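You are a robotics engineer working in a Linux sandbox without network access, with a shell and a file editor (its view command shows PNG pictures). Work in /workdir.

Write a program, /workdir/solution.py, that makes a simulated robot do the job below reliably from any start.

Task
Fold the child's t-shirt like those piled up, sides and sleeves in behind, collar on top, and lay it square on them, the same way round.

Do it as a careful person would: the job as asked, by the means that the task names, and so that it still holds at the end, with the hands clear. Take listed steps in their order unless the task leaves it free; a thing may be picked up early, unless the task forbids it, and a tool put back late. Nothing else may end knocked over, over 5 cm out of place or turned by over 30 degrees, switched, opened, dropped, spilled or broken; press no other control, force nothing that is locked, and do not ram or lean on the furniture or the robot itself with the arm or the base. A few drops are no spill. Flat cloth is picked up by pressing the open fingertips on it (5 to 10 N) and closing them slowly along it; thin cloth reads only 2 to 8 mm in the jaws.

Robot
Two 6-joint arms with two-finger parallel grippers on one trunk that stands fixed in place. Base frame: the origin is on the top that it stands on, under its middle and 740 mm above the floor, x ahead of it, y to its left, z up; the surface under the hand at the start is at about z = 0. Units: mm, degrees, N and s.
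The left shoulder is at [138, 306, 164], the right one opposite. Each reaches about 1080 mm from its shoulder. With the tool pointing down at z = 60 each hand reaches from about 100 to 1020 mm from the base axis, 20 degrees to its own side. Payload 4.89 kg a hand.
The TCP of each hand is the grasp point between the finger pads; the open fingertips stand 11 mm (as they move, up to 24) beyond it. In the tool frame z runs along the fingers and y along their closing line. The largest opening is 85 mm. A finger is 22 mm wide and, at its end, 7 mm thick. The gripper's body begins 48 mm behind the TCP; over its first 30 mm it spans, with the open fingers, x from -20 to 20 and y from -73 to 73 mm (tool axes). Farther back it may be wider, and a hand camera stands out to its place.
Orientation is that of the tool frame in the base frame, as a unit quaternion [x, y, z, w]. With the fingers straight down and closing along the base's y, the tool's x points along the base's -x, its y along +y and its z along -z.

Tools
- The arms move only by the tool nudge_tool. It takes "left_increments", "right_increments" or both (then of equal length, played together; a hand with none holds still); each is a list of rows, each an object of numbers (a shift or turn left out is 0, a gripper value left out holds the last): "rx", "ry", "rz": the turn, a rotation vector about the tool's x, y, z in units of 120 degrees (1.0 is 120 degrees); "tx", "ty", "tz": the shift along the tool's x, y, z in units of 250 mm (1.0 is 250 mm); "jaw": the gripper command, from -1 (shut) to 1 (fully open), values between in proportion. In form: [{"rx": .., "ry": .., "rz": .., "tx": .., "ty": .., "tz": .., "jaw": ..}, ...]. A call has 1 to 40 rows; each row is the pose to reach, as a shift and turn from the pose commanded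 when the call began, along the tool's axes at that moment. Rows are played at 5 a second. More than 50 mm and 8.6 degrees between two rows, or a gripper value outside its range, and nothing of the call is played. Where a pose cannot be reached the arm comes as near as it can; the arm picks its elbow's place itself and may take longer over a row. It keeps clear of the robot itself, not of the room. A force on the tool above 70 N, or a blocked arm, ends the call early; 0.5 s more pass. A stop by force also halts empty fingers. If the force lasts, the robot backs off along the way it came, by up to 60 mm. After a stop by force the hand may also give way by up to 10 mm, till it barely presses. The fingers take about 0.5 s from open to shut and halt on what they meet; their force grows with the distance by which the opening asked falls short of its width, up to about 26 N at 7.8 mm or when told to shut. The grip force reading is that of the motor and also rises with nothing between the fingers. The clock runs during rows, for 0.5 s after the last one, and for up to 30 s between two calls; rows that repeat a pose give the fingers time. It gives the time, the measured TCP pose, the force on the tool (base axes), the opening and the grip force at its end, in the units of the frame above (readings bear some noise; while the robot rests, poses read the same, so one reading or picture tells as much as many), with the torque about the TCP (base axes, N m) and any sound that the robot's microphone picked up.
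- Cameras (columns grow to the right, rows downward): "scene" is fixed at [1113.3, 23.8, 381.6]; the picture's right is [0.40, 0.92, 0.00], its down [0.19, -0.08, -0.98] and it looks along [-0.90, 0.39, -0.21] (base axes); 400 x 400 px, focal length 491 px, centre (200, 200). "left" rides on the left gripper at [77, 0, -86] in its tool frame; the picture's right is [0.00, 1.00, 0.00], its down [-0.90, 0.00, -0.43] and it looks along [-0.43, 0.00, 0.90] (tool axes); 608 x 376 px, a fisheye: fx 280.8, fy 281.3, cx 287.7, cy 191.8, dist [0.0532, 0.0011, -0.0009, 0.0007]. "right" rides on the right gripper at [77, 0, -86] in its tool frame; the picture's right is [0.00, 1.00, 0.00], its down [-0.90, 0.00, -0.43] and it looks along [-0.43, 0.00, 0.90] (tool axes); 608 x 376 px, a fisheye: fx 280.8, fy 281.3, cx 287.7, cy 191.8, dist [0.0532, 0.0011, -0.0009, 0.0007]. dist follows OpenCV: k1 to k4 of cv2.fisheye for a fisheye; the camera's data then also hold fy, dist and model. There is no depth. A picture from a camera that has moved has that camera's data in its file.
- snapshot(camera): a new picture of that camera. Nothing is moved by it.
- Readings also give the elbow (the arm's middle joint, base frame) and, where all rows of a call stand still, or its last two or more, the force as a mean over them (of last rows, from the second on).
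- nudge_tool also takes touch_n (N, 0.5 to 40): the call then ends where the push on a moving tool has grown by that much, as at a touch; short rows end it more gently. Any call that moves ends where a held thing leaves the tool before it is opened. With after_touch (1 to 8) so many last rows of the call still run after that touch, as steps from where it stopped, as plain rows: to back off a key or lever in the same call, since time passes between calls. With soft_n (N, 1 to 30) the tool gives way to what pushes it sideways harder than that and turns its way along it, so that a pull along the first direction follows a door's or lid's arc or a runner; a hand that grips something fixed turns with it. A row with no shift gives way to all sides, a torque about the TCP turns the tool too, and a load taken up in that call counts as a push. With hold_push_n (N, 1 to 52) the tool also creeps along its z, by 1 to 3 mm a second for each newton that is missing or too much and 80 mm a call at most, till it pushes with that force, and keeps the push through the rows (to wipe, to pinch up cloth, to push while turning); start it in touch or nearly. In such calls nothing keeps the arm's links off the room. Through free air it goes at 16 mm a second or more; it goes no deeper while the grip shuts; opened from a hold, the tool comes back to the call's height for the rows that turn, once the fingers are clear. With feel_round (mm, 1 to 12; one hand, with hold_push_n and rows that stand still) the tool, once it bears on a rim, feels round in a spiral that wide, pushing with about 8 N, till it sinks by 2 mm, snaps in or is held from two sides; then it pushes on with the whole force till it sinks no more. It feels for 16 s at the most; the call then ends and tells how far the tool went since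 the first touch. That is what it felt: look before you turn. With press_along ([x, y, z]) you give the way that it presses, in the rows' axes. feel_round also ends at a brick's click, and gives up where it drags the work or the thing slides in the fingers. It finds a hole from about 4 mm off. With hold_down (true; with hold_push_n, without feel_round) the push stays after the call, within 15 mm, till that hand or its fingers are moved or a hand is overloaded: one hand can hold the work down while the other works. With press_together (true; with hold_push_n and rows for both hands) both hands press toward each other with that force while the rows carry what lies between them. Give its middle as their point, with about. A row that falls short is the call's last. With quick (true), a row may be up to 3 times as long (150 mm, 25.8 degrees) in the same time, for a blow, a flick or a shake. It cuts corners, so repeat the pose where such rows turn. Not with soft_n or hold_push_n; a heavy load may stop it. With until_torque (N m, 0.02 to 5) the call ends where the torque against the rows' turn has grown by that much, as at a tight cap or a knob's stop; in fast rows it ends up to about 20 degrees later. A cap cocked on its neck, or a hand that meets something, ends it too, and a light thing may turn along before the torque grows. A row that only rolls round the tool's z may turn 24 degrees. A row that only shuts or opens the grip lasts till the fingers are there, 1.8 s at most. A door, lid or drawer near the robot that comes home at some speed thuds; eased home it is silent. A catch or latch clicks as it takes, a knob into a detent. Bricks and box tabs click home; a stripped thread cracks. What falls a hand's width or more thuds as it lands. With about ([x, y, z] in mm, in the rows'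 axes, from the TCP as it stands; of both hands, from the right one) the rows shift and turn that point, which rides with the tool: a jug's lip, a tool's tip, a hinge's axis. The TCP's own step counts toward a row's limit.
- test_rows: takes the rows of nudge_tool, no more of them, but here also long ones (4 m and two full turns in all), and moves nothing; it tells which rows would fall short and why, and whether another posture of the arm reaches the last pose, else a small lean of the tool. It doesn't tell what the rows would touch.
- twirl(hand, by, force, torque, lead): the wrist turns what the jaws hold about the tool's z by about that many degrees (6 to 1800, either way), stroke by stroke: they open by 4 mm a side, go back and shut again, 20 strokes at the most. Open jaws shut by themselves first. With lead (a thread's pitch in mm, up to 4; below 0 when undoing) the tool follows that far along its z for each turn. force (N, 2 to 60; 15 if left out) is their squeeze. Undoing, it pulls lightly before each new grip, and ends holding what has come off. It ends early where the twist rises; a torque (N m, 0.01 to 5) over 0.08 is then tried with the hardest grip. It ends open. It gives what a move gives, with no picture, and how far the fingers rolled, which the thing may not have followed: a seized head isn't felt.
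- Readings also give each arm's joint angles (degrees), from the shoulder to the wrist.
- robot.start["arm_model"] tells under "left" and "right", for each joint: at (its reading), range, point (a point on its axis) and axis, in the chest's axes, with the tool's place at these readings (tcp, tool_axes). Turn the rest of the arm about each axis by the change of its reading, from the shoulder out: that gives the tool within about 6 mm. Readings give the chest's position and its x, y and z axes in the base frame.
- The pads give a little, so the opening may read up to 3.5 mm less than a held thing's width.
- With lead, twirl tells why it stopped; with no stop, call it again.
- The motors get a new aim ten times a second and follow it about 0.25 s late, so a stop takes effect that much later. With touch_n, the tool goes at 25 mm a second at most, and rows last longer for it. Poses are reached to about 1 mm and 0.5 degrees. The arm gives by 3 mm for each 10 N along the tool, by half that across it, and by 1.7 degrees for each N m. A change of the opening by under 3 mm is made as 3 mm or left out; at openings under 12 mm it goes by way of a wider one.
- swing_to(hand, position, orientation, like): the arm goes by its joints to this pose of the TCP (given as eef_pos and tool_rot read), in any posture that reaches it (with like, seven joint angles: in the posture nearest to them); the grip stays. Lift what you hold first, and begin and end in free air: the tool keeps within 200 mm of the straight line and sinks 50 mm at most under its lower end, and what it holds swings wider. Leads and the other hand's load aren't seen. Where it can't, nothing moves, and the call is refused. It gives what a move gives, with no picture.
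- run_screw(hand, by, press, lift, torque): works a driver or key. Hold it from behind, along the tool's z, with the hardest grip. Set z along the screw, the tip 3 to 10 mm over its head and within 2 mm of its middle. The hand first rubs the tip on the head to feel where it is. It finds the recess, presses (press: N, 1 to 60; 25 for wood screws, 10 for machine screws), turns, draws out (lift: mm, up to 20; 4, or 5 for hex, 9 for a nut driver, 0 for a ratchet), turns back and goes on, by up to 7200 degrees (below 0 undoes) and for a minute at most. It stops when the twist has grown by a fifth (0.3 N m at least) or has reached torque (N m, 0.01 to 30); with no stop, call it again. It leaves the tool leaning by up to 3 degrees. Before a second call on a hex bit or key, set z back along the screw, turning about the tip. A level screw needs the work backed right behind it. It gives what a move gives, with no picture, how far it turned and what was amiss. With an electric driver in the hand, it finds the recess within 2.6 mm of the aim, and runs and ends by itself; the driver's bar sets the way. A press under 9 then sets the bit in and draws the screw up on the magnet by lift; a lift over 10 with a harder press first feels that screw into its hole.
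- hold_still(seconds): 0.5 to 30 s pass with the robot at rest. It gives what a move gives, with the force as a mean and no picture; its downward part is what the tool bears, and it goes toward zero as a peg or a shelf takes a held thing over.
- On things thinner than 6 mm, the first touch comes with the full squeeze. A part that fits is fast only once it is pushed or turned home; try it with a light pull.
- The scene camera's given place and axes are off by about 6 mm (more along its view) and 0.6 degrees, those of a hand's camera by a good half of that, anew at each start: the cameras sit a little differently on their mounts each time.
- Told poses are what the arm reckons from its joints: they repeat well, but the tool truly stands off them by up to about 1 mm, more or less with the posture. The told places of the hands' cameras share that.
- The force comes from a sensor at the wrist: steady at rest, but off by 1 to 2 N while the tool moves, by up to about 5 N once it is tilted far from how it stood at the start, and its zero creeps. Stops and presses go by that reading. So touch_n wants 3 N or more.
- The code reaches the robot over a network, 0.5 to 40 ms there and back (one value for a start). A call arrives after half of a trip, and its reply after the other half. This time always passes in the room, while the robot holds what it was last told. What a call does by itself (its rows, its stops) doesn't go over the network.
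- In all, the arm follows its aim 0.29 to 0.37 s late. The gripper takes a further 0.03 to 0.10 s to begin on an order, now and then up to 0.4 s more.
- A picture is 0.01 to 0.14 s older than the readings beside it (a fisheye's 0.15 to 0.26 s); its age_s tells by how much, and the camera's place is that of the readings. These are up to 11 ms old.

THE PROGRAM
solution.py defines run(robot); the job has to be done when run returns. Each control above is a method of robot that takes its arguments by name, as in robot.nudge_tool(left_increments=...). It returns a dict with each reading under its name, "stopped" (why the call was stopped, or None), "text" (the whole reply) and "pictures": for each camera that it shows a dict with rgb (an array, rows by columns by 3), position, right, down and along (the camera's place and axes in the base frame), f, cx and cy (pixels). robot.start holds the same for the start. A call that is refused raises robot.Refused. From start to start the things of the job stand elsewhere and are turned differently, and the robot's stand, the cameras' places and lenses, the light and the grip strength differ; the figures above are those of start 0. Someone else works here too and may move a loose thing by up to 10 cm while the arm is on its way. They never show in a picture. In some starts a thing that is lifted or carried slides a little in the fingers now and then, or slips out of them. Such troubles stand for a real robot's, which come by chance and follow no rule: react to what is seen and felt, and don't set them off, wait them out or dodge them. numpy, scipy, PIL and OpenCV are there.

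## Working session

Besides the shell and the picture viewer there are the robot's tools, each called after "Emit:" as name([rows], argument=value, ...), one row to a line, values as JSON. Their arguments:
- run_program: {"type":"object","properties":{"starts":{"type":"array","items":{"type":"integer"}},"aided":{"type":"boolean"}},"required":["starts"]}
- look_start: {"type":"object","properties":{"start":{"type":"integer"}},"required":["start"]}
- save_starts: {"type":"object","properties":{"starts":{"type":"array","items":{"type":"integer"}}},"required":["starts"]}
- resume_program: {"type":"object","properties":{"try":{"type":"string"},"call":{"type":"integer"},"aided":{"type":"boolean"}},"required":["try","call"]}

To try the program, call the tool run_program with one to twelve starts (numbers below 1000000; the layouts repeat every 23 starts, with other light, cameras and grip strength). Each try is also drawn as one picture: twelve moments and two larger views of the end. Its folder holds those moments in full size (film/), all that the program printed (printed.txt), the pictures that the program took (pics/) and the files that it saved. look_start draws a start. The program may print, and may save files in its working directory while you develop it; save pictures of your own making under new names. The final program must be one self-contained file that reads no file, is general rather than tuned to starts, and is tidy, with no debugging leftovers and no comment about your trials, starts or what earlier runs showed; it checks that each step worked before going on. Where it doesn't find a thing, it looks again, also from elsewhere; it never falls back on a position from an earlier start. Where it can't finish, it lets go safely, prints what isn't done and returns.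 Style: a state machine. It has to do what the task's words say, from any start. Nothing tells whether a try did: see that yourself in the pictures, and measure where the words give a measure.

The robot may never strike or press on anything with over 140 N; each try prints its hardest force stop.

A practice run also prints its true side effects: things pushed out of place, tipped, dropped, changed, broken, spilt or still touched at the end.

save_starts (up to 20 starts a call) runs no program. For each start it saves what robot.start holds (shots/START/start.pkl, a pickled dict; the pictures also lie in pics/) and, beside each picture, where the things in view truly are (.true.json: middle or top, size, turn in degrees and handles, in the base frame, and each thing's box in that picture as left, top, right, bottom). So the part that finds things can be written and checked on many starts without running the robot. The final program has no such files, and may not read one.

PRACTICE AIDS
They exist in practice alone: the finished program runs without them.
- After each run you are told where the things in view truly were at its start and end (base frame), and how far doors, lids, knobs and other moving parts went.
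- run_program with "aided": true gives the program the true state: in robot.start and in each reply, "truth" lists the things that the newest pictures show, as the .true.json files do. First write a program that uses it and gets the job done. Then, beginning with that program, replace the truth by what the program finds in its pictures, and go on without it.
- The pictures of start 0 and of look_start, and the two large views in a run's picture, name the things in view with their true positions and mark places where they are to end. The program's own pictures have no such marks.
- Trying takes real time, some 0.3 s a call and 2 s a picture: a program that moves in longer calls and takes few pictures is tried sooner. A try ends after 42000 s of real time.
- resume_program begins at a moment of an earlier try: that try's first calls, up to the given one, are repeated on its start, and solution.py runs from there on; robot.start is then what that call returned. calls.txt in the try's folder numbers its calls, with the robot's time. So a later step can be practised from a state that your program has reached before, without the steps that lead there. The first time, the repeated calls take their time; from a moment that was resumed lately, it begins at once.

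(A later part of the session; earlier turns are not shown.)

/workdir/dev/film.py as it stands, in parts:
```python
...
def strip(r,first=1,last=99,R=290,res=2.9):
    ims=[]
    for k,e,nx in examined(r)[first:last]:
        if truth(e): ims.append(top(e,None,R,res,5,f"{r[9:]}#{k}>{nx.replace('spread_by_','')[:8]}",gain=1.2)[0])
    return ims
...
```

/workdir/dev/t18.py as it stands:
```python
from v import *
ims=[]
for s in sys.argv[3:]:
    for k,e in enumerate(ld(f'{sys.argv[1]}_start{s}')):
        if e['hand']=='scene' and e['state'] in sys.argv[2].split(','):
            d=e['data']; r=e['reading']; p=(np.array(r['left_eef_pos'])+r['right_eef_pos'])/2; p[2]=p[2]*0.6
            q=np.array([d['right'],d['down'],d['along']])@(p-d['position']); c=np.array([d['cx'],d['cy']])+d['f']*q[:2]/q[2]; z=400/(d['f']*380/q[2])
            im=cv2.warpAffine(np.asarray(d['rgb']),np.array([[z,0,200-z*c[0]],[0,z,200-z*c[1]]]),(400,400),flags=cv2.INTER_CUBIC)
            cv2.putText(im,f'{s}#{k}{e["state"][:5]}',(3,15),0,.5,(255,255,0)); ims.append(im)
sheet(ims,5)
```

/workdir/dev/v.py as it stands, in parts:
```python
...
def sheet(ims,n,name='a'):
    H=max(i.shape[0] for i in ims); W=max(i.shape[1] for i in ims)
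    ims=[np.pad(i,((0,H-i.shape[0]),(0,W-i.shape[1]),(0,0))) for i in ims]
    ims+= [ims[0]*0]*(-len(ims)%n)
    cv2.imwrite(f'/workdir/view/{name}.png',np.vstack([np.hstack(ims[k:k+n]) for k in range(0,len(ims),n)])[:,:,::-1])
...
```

View /workdir/view/a.png

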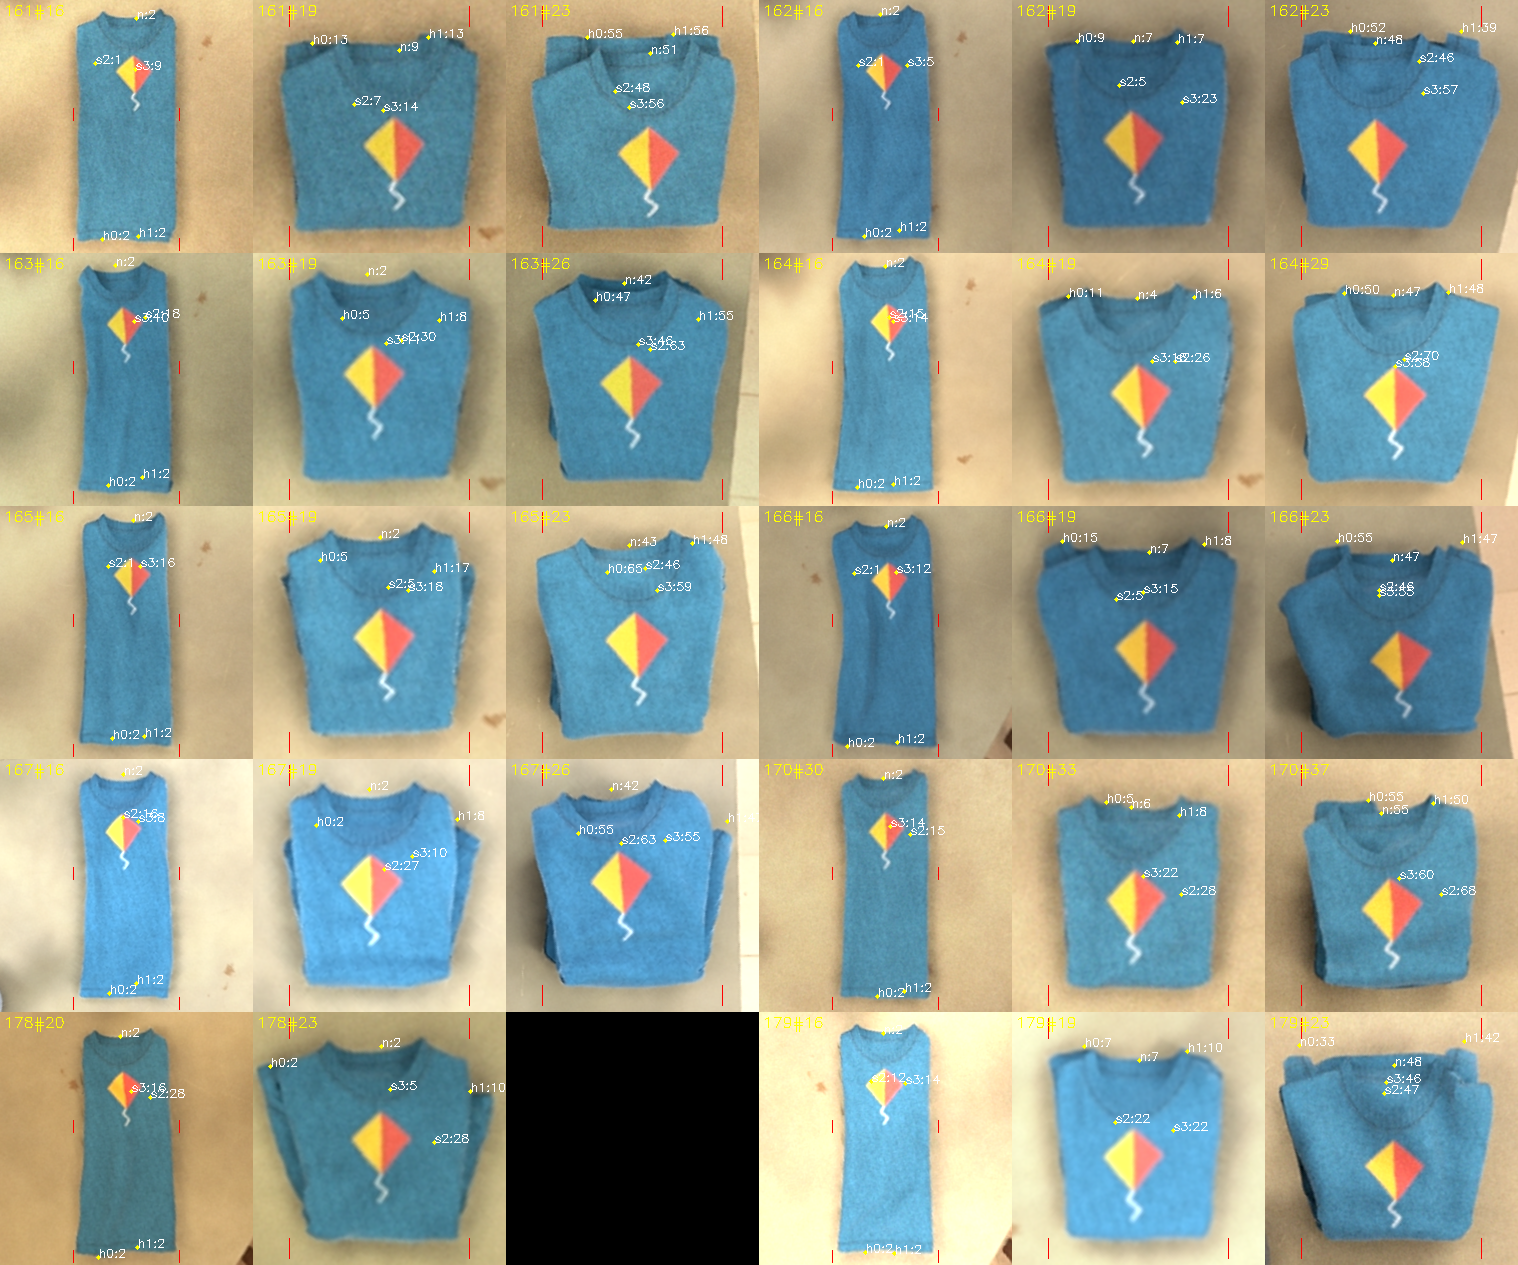

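```bash
cd /workdir/dev; rm -f ../view/a.png; python t18.py 016 fold_in_half,stack 161 162 163 164 165 166 167 170 178 179; cd ..; for n in 161 162 163 164 165 166 167 170 178 179; do echo $n $(grep -A12 "== fold_in_half" runs/016_start$n/dev.txt | grep -oE "rows=[0-9]+" | head -6 | tr '\n' ' '); done;  grep -A32 "== fold_in_half" runs/016_start170/dev.txt | cut -c1-220
```

```text
161 rows=19 rows=14 rows=11 rows=12 rows=8 rows=20
162 rows=19 rows=14 rows=13 rows=12 rows=8 rows=18
163 rows=19 rows=14 rows=12 rows=12 rows=8 rows=20
164 rows=20 rows=14 rows=12 rows=12 rows=8 rows=20
165 rows=19 rows=14 rows=11 rows=12 rows=8 rows=20
166 rows=15 rows=14 rows=16 rows=12 rows=8 rows=24
167 rows=19 rows=14 rows=10 rows=12 rows=8 rows=20
170 rows=20 rows=14 rows=12 rows=12 rows=8 rows=20
178 rows=15 rows=14 rows=16 rows=12 rows=8 rows=22
179 rows=15 rows=14 rows=14 rows=12 rows=8 rows=22
== fold_in_half
Box {'frame': ([249.0, -292.0], 48.2), 'width': 143.0, 'length': 388.0, 'kite': [1.0, 284.0], 'excess': 5.0, 'lack': 4.0} 
move 7  [300. -80.] 45 {'left': ([346.0, -97.0], [-42.0, -0.0, 0.0], [271.0, -27.0, 15.0, -45.0, 0.0, 0.0], 40.0), 'right': ([432.0, -173.0], [138.0, 0.0, -0.0], [353.0, -109.0, 15.0, 135.0, 0.0, 0.0], 40.0)}
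125 t=300.5 real=4452 rows=20 |l [331, -113, 152] w45.6 g0 F[0.1, 1.1, 0.0] |r [417, -190, 151] w45.2 g0 F[0.3, 0.4, -1.0] 
126 snap#31 left ([[240.0, -282.0, 2.0], [280.0, -307.0, 2.0], [465.0, -115.0, 15.0], [448.0, -81.0, 14.0]], [494.0, -13.0, 2.0], 0.47, 31.0)
127 t=304.0 real=4613 rows=14 |l [346, -96, 37] w6.0 g25 F[0.1, 0.6, -0.4] |r [432, -173, 36] w6.8 g5 F[-0.4, 0.3, -1.2] 
128 t=307.1 real=4733 rows=12 |l [421, 123, 216] w6.0 g25 F[0.1, 0.4, -0.1] |r [503, 41, 215] w6.8 g5 F[0.1, 0.2, -0.8] 
129 snap#32 scene ([[437.0, 95.0, 15.0], [473.0, 45.0, 21.0], [506.0, 68.0, 115.0], [472.0, 81.0, 99.0]], [472.0, 107.0, 22.0], 0.1, 209.0)
130 t=310.1 real=4845 rows=12 |l [270, -27, 40] w6.0 g25 F[-0.1, 1.0, 0.7] |r [353, -110, 38] w6.8 g4 F[0.4, 1.4, -0.5] 
131 t=312.4 real=4905 rows=8 |l [232, -65, 89] w30.0 g0 F[-0.2, -0.2, -0.5] |r [315, -149, 88] w30.0 g0 F[-0.4, 0.4, -1.4] 
cpu 11.9
== examine
132 t=317.1 real=4914 rows=20 |l [400, 521, 404] w30.0 g0 F[0.5, 0.1, -0.4] |r [360, -9, 503] w84.8 g0 F[-1.1, 0.3, -0.9] 
133 snap#33 right ([[398.0, 64.0, 5.0], [442.0, 4.0, 8.0], [389.0, -55.0, 28.0], [374.0, -15.0, 22.0]], [413.0, 43.0, 6.0], 0.25, 41.0)
Box {'frame': ([295.0, -91.0], 46.4), 'width': 152.0, 'length': 189.0, 'kite': [-4.0, 86.0], 'excess': 5.0, 'lack': 4.0} 
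cpu 0.1
== stack
134 t=320.7 real=4925 rows=14 |l [399, 520, 404] w30.0 g0 F[0.2, 0.5, -0.4] |r [400, -592, 354] w84.8 g0 F[-1.5, -0.1, -0.9] 
135 snap#34 right ([[398.0, 64.0, 5.0], [442.0, 4.0, 8.0], [389.0, -55.0, 28.0], [374.0, -15.0, 22.0]], [413.0, 43.0, 6.0], 0.25, 41.0)
move -30  [ 346. -677.] 46 {'left': ([274.0, -24.0], [-44.0, -7.0, 6.0], [320.0, -612.0, 56.0, -51.0, 6.0, 52.0], 8), 'right': ([364.0, -110.0], [-44.0, 5.0, -5.0], [411.0, -699.0, 56.0, -44.0, 15.0, 25.0], 8)}
137 t=325.5 real=4940 rows=15 |l [256, -38, 153] w44.8 g0 F[0.2, 1.2, 0.6] |r [350, -128, 153] w44.8 g0 F[-0.9, 0.1, -0.5] 
138 snap#35 left ([[398.0, 64.0, 5.0], [442.0, 4.0, 8.0], [389.0, -55.0, 28.0], [374.0, -15.0, 22.0]], [413.0, 43.0, 6.0], 0.25, 41.0)
139 t=329.0 real=5058 rows=14 |l [271, -21, 40] w6.8 g13 F[-0.2, 1.5, -0.2] |r [366, -112, 38] w6.4 g13 F[-0.9, 0.9, -1.3] 
140 t=334.4 real=5221 rows=24 |l [453, -464, 231] w6.8 g13 F[-0.1, 0.5, -0.2] |r [541, -562, 235] w6.4 g13 F[-0.2, 0.7, -0.8] 
141 snap#36 scene ([[479.0, -512.0, 37.0], [526.0, -538.0, 42.0], [545.0, -528.0, 144.0], [510.0, -518.0, 125.0]], [507.0, -495.0, 57.0], 0.1, 236.0)
142 t=337.3 real=5296 rows=11 |l [324, -593, 72] w6.8 g13 F[0.6, 1.9, 2.5] |r [418, -688, 78] w6.4 g12 F[-1.8, -0.1, 0.5] 
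143 t=339.6 real=5346 rows=8 |l [307, -605, 135] w29.6 g0 F[-1.0, 1.3, -0.4] |r [403, -705, 136] w30.4 g0 F[-1.8, -1.3, -1.5] 
cpu 1.5
== check
144 t=346.1 real=5361 rows=29 |l [399, 520, 404] w29.6 g0 F[-0.1, 0.2, 0.1] |r [402, -608, 355] w85.2 g0 F[-1.3, 0.6, -0.9] 
145 snap#37 right ([[459.0, -521.0, 55.0], [502.0, -569.0, 50.0], [443.0, -639.0, 68.0], [425.0, -597.0, 60.0]], [459.0, -539.0, 55.0], 0.25, 79.0)
Box {'frame': ([345.0, -668.0], 45.0), 'width': 162.0, 'length': 192.0, 'kite': [-1.0, 77.0], 'excess': 8.0, 'lack': 5.0} 
ON PILE [-5.  7.] -1.2
```

View /workdir/view/a.png

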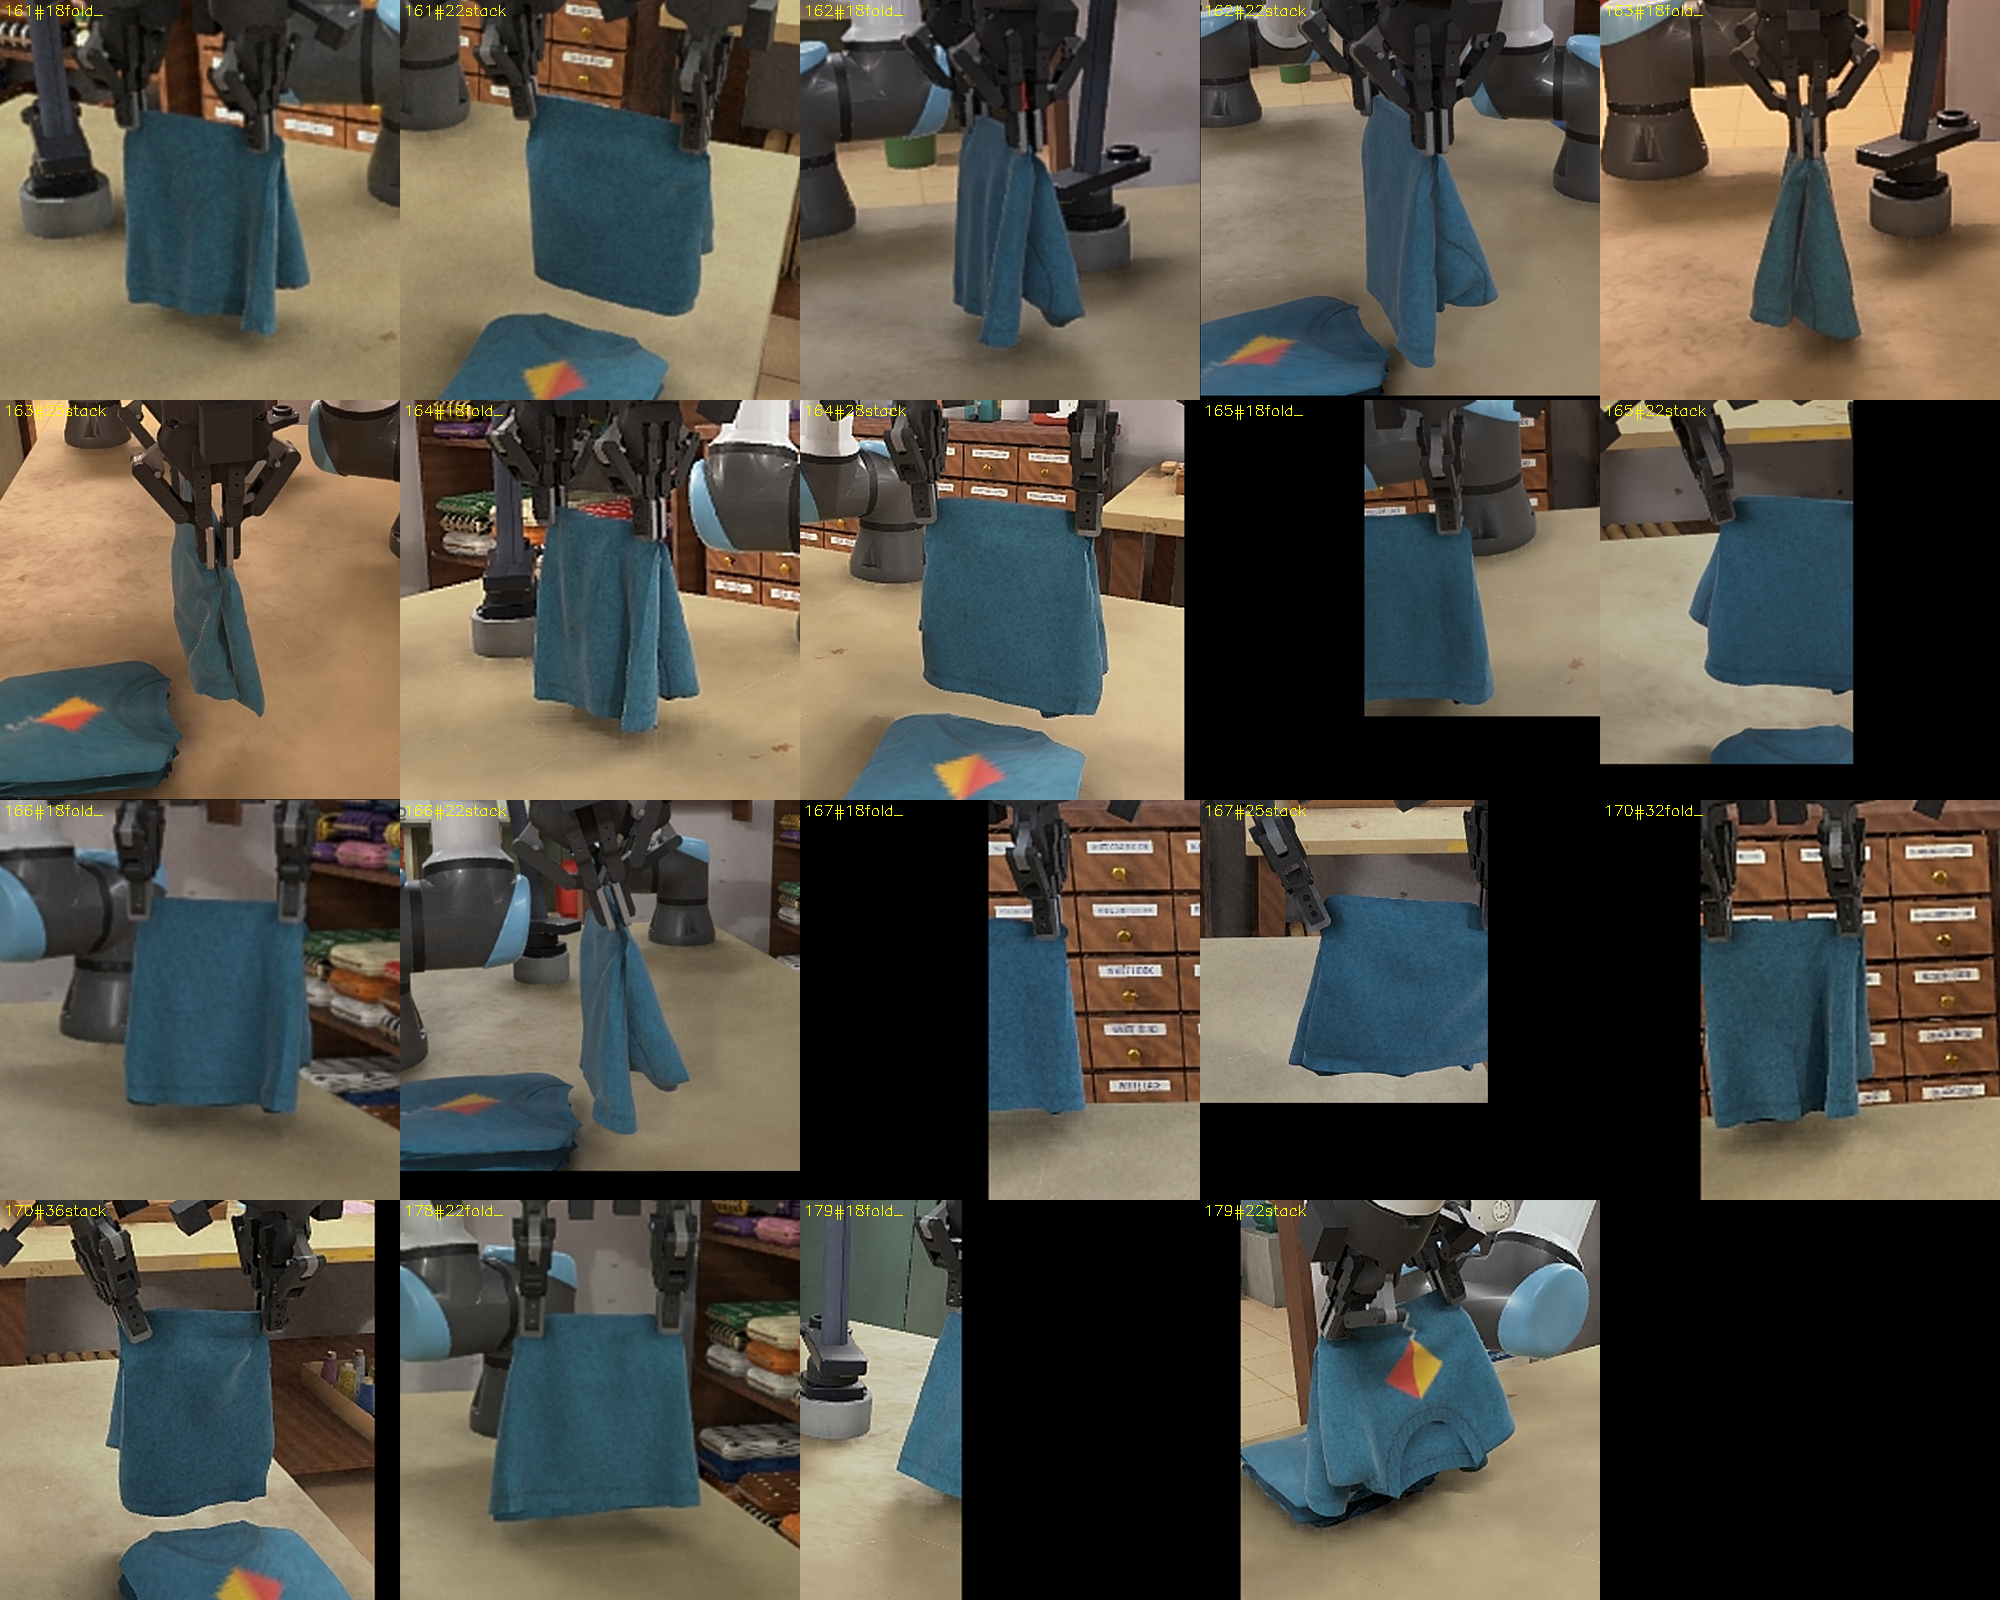

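```bash
cd /workdir/dev; cat film.py; rm -f ../view/a.png; python film.py 016 8 172 174; for n in 172 174; do echo $n; grep -E "^(==|move|SETBACK|TEST)|stopped" ../runs/016_start$n/dev.txt | grep -v examine | cut -c1-260; done
```

```text
from v import *
import re
def examined(r):
    """(entry, following state) for the last picture of each examine"""
    L=ld(r); L=L[:-1] if L[-1]['hand']=='scene' else L; out=[]
    for k,e in enumerate(L):
        if e['state'] in('examine','check') and (k+1==len(L) or L[k+1]['state']!=e['state']): out.append((k,e,L[k+1]['state'] if k+1<len(L) else 'end'))
    return out
def strip(r,first=1,last=99,R=290,res=2.9):
    ims=[]
    for k,e,nx in examined(r)[first:last]:
        if truth(e): ims.append(top(e,None,R,res,5,f"{r[9:]}#{k}>{nx.replace('spread_by_','')[:8]}",gain=1.2)[0])
    return ims
if __name__=='__main__':
    b=sys.argv[1]; n=int(sys.argv[2]); ims=[]
    for s in sys.argv[3:]:
        x=strip(f'{b}_start{s}')[:n]; ims+=x+[x[0]*0]*(n-len(x))
    sheet(ims,n)
172
== survey
== draw_out
move -20  [140. 100.] -75 {'left': ([137.0, 244.0], [-113.0, -10.0, -24.0], [140.0, 100.0, 10.0, -165.0, 0.0, 0.0], 40.0)}
== spread_by_ends
move -69  [100. -60.] -30 {'left': ([139.0, 118.0], [8.0, 0.0, 0.0], [200.0, 113.0, 8.0, -25.0, 0.0, 0.0], 40.0), 'right': ([151.0, -160.0], [-26.0, 22.0, -10.0], [0.0, -233.0, 8.0, -60.0, 4.0, 32.0], 40.0)}
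24 t=67.6 real=730 rows=8 |l [504, -100, 334] w5.3 g7 F[-0.7, -1.8, -0.5] |r [340, -383, 333] w4.4 g40 F[0.2, 2.0, 1.0] stopped in row 5 (right hand): the force on the tool changed by as much as was asked; the commanded pose now lies on the row's line, as far 
== spread_by_corner
== spread_by_cuffs
move -64 flip [120. -40.] -45 {'left': ([203.0, 111.0], [-45.0, 0.0, 0.0], [247.0, 87.0, 8.0, -86.0, 0.0, 0.0], 40.0), 'right': ([180.0, -188.0], [30.0, 5.0, 3.0], [-7.0, -167.0, 8.0, -8.0, 12.0, 15.0], 40.0)}
== spread_by_corner
== spread_by_cuffs
SETBACK the arms have no room for the move
SETBACK the arms have no room for the move
== recover
== draw_out
move 1  [140. 100.] -75 {'right': ([301.0, -136.0], [-121.0, 0.0, 0.0], [140.0, 100.0, 10.0, 15.0, 0.0, 0.0], 40.0)}
49 t=154.9 real=1467 rows=14 |l [402, 521, 404] w30.4 g0 F[-0.1, -0.2, -0.6] |r [301, -138, 26] w2.3 g40 F[-1.0, -0.3, 2.8] stopped in row 14 (right hand): the force on the tool passed its limit at 82 N (the readings are from after the stop); the commanded pos
SETBACK stopped in row 14 (right hand): the force on the tool passed its limit at 82 N (the readings are from after the stop); the commanded pose is now the measured one
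== recover
== draw_out
SETBACK the arms have no room for the move
== recover
== draw_out
move 1  [140. 100.] -75 {'right': ([288.0, -130.0], [-122.0, 0.0, 0.0], [140.0, 100.0, 10.0, 15.0, 0.0, 0.0], 40.0)}
== spread_by_ends
move -72  [ 120. -260.] 45 {'left': ([151.0, 88.0], [13.0, 0.0, 0.0], [17.0, -157.0, 8.0, 47.0, 18.0, 12.0], 10), 'right': ([225.0, -261.0], [-5.0, 17.0, -2.0], [223.0, -363.0, 8.0, 30.0, 18.0, 4.0], 10)}
== spread_by_corner
== spread_by_cuffs
move -98 flip [120. -80.] -30 {'left': ([48.0, -155.0], [73.0, 8.0, 25.0], [216.0, 85.0, 8.0, -45.0, 0.0, 0.0], 40.0), 'right': ([355.0, -166.0], [87.0, 0.0, 7.0], [24.0, -245.0, 8.0, -24.0, -15.0, 33.0], 40.0)}
89 t=268.4 real=3116 rows=6 |l [571, -119, 376] w4.4 g40 F[-1.4, -2.3, -0.7] |r [380, -437, 371] w3.9 g9 F[1.3, 2.3, 1.2] stopped in row 6 (right hand): the force on the tool changed by as much as was asked; the commanded pose now lies on the row's line, as fa
== spread_by_cuffs
move -112  [120. -80.] -30 {'left': ([225.0, 110.0], [-40.0, 0.0, 0.0], [192.0, 46.0, 8.0, -39.0, 0.0, 0.0], 10), 'right': ([42.0, -194.0], [-32.0, -18.0, 11.0], [48.0, -206.0, 8.0, -29.0, -0.0, 24.0], 10)}
102 t=320.8 real=3765 rows=5 |l [535, -83, 373] w3.2 g40 F[-1.3, -1.6, -0.4] |r [328, -434, 374] w6.4 g5 F[0.8, 2.0, -0.5] stopped in row 5 (left hand): the force on the tool changed by as much as was asked; the commanded pose now lies on the row's line, as fa
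174
== survey
== draw_out
move 10  [160.  80.] -75 {'right': ([185.0, 108.0], [138.0, 0.0, 0.0], [160.0, 80.0, 10.0, 15.0, 0.0, 0.0], 40.0)}
== spread_by_ends
SETBACK the arms have no room for the move
== recover
== draw_out
move 13  [160.  80.] -75 {'right': ([170.0, 61.0], [22.0, 0.0, 0.0], [160.0, 80.0, 10.0, 15.0, 0.0, 0.0], 40.0)}
== spread_by_ends
move -44  [ 160. -220.] 15 {'left': ([161.0, 66.0], [-158.0, 0.0, 0.0], [105.0, -16.0, 8.0, -155.0, 9.0, -1.0], 40.0), 'right': ([238.0, -294.0], [-3.0, 17.0, -1.0], [215.0, -424.0, 8.0, 2.0, 26.0, -4.0], 40.0)}
== spread_by_cuffs
SETBACK the arms have no room for the move
== recover
== spread_by_corner
== spread_by_cuffs
move -96  [ 100. -100.] -30 {'left': ([262.0, -85.0], [-206.0, 3.0, -1.0], [172.0, 26.0, 8.0, -220.0, 0.0, -3.0], 10), 'right': ([210.0, -432.0], [2.0, 27.0, 1.0], [28.0, -226.0, 8.0, -16.0, 5.0, 36.0], 10)}
47 t=156.4 real=1353 rows=5 |l [510, -108, 373] w4.0 g9 F[-0.8, -3.0, -0.3] |r [316, -449, 373] w2.4 g28 F[0.6, 1.6, -0.1] stopped in row 5 (left hand): the force on the tool changed by as much as was asked; the commanded pose now lies on the row's line, as fa
== spread_by_corner
== spread_by_cuffs
move -31 flip [ 120. -100.] -30 {'left': ([192.0, 5.0], [-32.0, 0.0, 0.0], [203.0, 44.0, 8.0, -75.0, 0.0, 0.0], 40.0), 'right': ([255.0, -262.0], [44.0, 4.0, 4.0], [37.0, -244.0, 8.0, -2.0, -2.0, 35.0], 40.0)}
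59 t=188.4 real=1677 rows=4 |l [555, -166, 374] w2.9 g28 F[-1.2, -1.4, -0.6] |r [395, -441, 374] w2.9 g28 F[1.3, 1.6, 0.0] stopped in row 4 (left hand): the force on the tool changed by as much as was asked; the commanded pose now lies on the row's line, as fa
== draw_out
move -2  [140. 100.] -75 {'right': ([265.0, -254.0], [-128.0, 2.0, 3.0], [140.0, 100.0, 10.0, 15.0, 0.0, 0.0], 40.0)}
== spread_by_ends
SETBACK the arms have no room for the move
== recover
== draw_out
move 4  [140. 100.] -75 {'right': ([142.0, 103.0], [22.0, 0.0, 0.0], [140.0, 100.0, 10.0, 15.0, 0.0, 0.0], 40.0)}
== spread_by_ends
SETBACK the arms have no room for the move
== recover
== draw_out
SETBACK the arms have no room for the move
== recover
```

View /workdir/view/a.png

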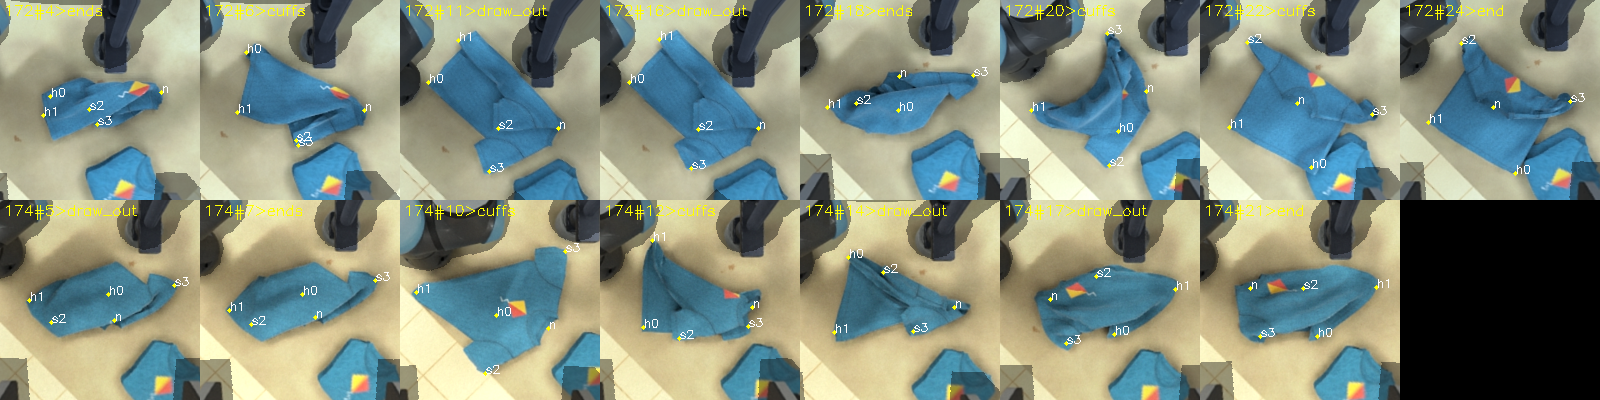

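```bash
cd /workdir/dev; rm -f ../view/a.png; python - <<'EOF'
from film import *
ims=[]
for s,n in ((170,16),(178,8),(167,8),(161,8),(166,8)):
    x=strip(f'016_start{s}')[:n]; ims+=x+[x[0]*0]*(n-len(x))
sheet(ims,8)
EOF
grep -B6 -A6 "82 N" ../runs/016_start172/dev.txt | cut -c1-330 | head -24; grep -B8 -A3 "TEXT" ../runs/016_start179/dev.txt | cut -c1-420; grep -E "^(Sheet|==|move)" ../runs/016_start170/dev.txt | grep -v examine | head -24 | cut -c1-170
```

```text
45 snap#11 right ([[68.0, -317.0, 2.0], [-54.0, -230.0, 13.0], [203.0, -116.0, 9.0], [327.0, -142.0, 8.0]], [202.0, 60.0, 2.0], 0.69, 24.0)
cpu 0.7
== draw_out
move 1  [140. 100.] -75 {'right': ([301.0, -136.0], [-121.0, 0.0, 0.0], [140.0, 100.0, 10.0, 15.0, 0.0, 0.0], 40.0)}
47 t=151.6 real=1424 rows=12 |l [402, 521, 404] w30.4 g0 F[-0.3, -0.3, -0.1] |r [320, -149, 149] w45.3 g0 F[-0.3, -0.4, 0.1] 
48 snap#12 right ([[68.0, -317.0, 2.0], [-54.0, -230.0, 13.0], [203.0, -116.0, 9.0], [327.0, -142.0, 8.0]], [202.0, 60.0, 2.0], 0.69, 24.0)
49 t=154.9 real=1467 rows=14 |l [402, 521, 404] w30.4 g0 F[-0.1, -0.2, -0.6] |r [301, -138, 26] w2.3 g40 F[-1.0, -0.3, 2.8] stopped in row 14 (right hand): the force on the tool passed its limit at 82 N (the readings are from after the stop); the commanded pose is now the measured on
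SETBACK stopped in row 14 (right hand): the force on the tool passed its limit at 82 N (the readings are from after the stop); the commanded pose is now the measured one
== recover
50 t=156.5 real=1489 rows=5 |l [402, 521, 404] w30.4 g0 F[0.0, -0.2, -0.6] |r [301, -138, 76] w45.5 g0 F[-0.6, -0.3, -0.3] 
cpu 0.0
== examine
51 t=160.8 real=1496 rows=18 |l [402, 521, 405] w30.4 g0 F[-0.2, -0.4, -0.5] |r [117, -121, 504] w85.1 g0 F[-0.1, -0.3, 0.1] 
52 snap#13 right ([[69.0, -317.0, 2.0], [-54.0, -230.0, 13.0], [205.0, -117.0, 9.0], [318.0, -135.0, 7.0]], [204.0, 57.0, 2.0], 0.68, 24.0)
81 t=205.1 real=2810 rows=14 |l [406, -26, 38] w5.9 g10 F[-1.2, -1.0, 0.1] |r [290, -105, 40] w5.9 g11 F[0.7, 0.1, 0.6] 
82 t=210.6 real=2985 rows=24 |l [437, -421, 232] w4.3 g34 F[-2.2, -1.9, 0.9] |r [327, -352, 239] w4.7 g35 F[0.5, 0.1, 0.8] 
83 snap#22 scene ([[327.0, -337.0, 33.0], [416.0, -443.0, 30.0], [358.0, -393.0, 86.0], [373.0, -391.0, 83.0]], [386.0, -361.0, 59.0], 0.12, 232.0)
84 t=213.5 real=3108 rows=11 |l [308, -561, 72] w4.3 g35 F[-2.5, 0.3, 7.6] |r [205, -505, 75] w4.7 g34 F[2.5, 2.3, 7.6] 
85 t=215.8 real=3217 rows=8 |l [272, -597, 132] w30.4 g0 F[-4.0, -2.9, 2.5] |r [168, -545, 126] w29.6 g0 F[-0.5, -0.4, 0.7] 
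cpu 8.5
== check
86 t=217.3 real=3223 rows=29 |l [344, -521, 176] w30.4 g0 F[-2.6, -2.4, 2.5] |r [215, -490, 159] w29.6 g0 F[-0.1, -0.7, 0.5] 
TEXT clock: 217.3 left_eef_pos: [343.5, -521.3, 175.6] left_tool_rot: [0.366, 0.839, -0.397, -0.064] left_contact_force: [-2.6, -2.4, 2.5] left_moment: [0.45, -0.44, 0.06] left_width: 30.4 left_grip_force: 0.0 left_joint angles: [55.6, 65.2, 0.0, 30.8, 118.8, 47.3, 17.5] left_elbow: [271.9, 97.9, 342.1] right_eef_pos: [214.6, -489.6, 159.0] right_tool_rot: [0.284, 0.898, 0.248, -0.228] right_contact_fo
SETBACK the left hand fell short
== recover
cpu 0.0
== survey
== draw_out
move 40  [300. 140.] -90 {'right': ([539.0, -398.0], [48.0, 0.0, 0.0], [300.0, 140.0, 10.0, 0.0, 0.0, 0.0], 40.0)}
== spread_by_ends
move 32 flip [460.  20.] -135 {'left': ([295.0, 108.0], [-178.0, 0.0, 0.0], [319.0, 161.0, 8.0, -126.0, 0.0, 0.0], 40.0), 'right': ([250.0, -235.0], [-26.0, 10.0, -5.0], 
== spread_by_corner
== spread_by_cuffs
move 29 flip [ 440. -200.] 150 {'left': ([328.0, 147.0], [20.0, 0.0, 0.0], [542.0, -23.0, 8.0, -22.0, 0.0, 0.0], 40.0), 'right': ([396.0, -181.0], [-5.0, 0.0, 0.0], [338.
== spread_by_hem
move 30  [ 240. -220.] 45 {'left': ([357.0, 29.0], [-166.0, 0.0, 0.0], [149.0, -129.0, 8.0, -90.0, 0.0, 0.0], 40.0), 'right': ([241.0, -167.0], [-76.0, 0.0, 0.0], [331.0,
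Sheet {'frame': ([219.0, -237.0], 41.8), 'kite': [-2.0, -6.0], 'lack': 3.0, 'excess': [3.0, 8.0], 'loose': [], 'stray': 8.0} True
== tuck_side
move -4  [ 219. -236.] 42 {'left': ([500.0, -46.0], [42.0, 0.0, 0.0], [502.0, -47.0, 9.0, 42.0, 0.0, 0.0], 40.0), 'right': ([264.0, -263.0], [42.0, 3.0, 3.0], [265.0, -26
Sheet {'frame': ([220.0, -239.0], 41.5), 'kite': [2.0, 0.0], 'lack': 3.0, 'excess': [3.0, 11.0], 'loose': [], 'stray': 3.0} True
== tuck_side
move -3  [ 221. -240.] 42 {'left': ([442.0, 17.0], [42.0, 0.0, 0.0], [441.0, 19.0, 9.0, 42.0, 0.0, 0.0], 40.0), 'right': ([200.0, -192.0], [42.0, 2.0, 2.0], [197.0, -191.
Sheet {'frame': ([217.0, -241.0], 41.9), 'kite': [-2.0, 5.0], 'lack': 14.0, 'excess': [3.0, 9.0], 'loose': [], 'stray': 0} True
== draw_out
move 36  [300. 140.] -90 {'right': ([210.0, -187.0], [79.0, 1.0, 3.0], [300.0, 140.0, 10.0, 0.0, 0.0, 0.0], 40.0)}
== spread_by_ends
move 39  [ 240. -100.] 30 {'left': ([302.0, 133.0], [0.0, 0.0, 0.0], [140.0, 73.0, 8.0, 37.0, 0.0, 0.0], 40.0), 'right': ([265.0, -179.0], [-30.0, 0.0, 0.0], [340.0, -273
Sheet {'frame': ([67.0, 4.0], -30.0), 'kite': [-7.0, -14.0], 'lack': 176.0, 'excess': [15.0, 0.0], 'loose': [], 'stray': 15.0} False
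== spread_by_corner
== spread_by_cuffs
```

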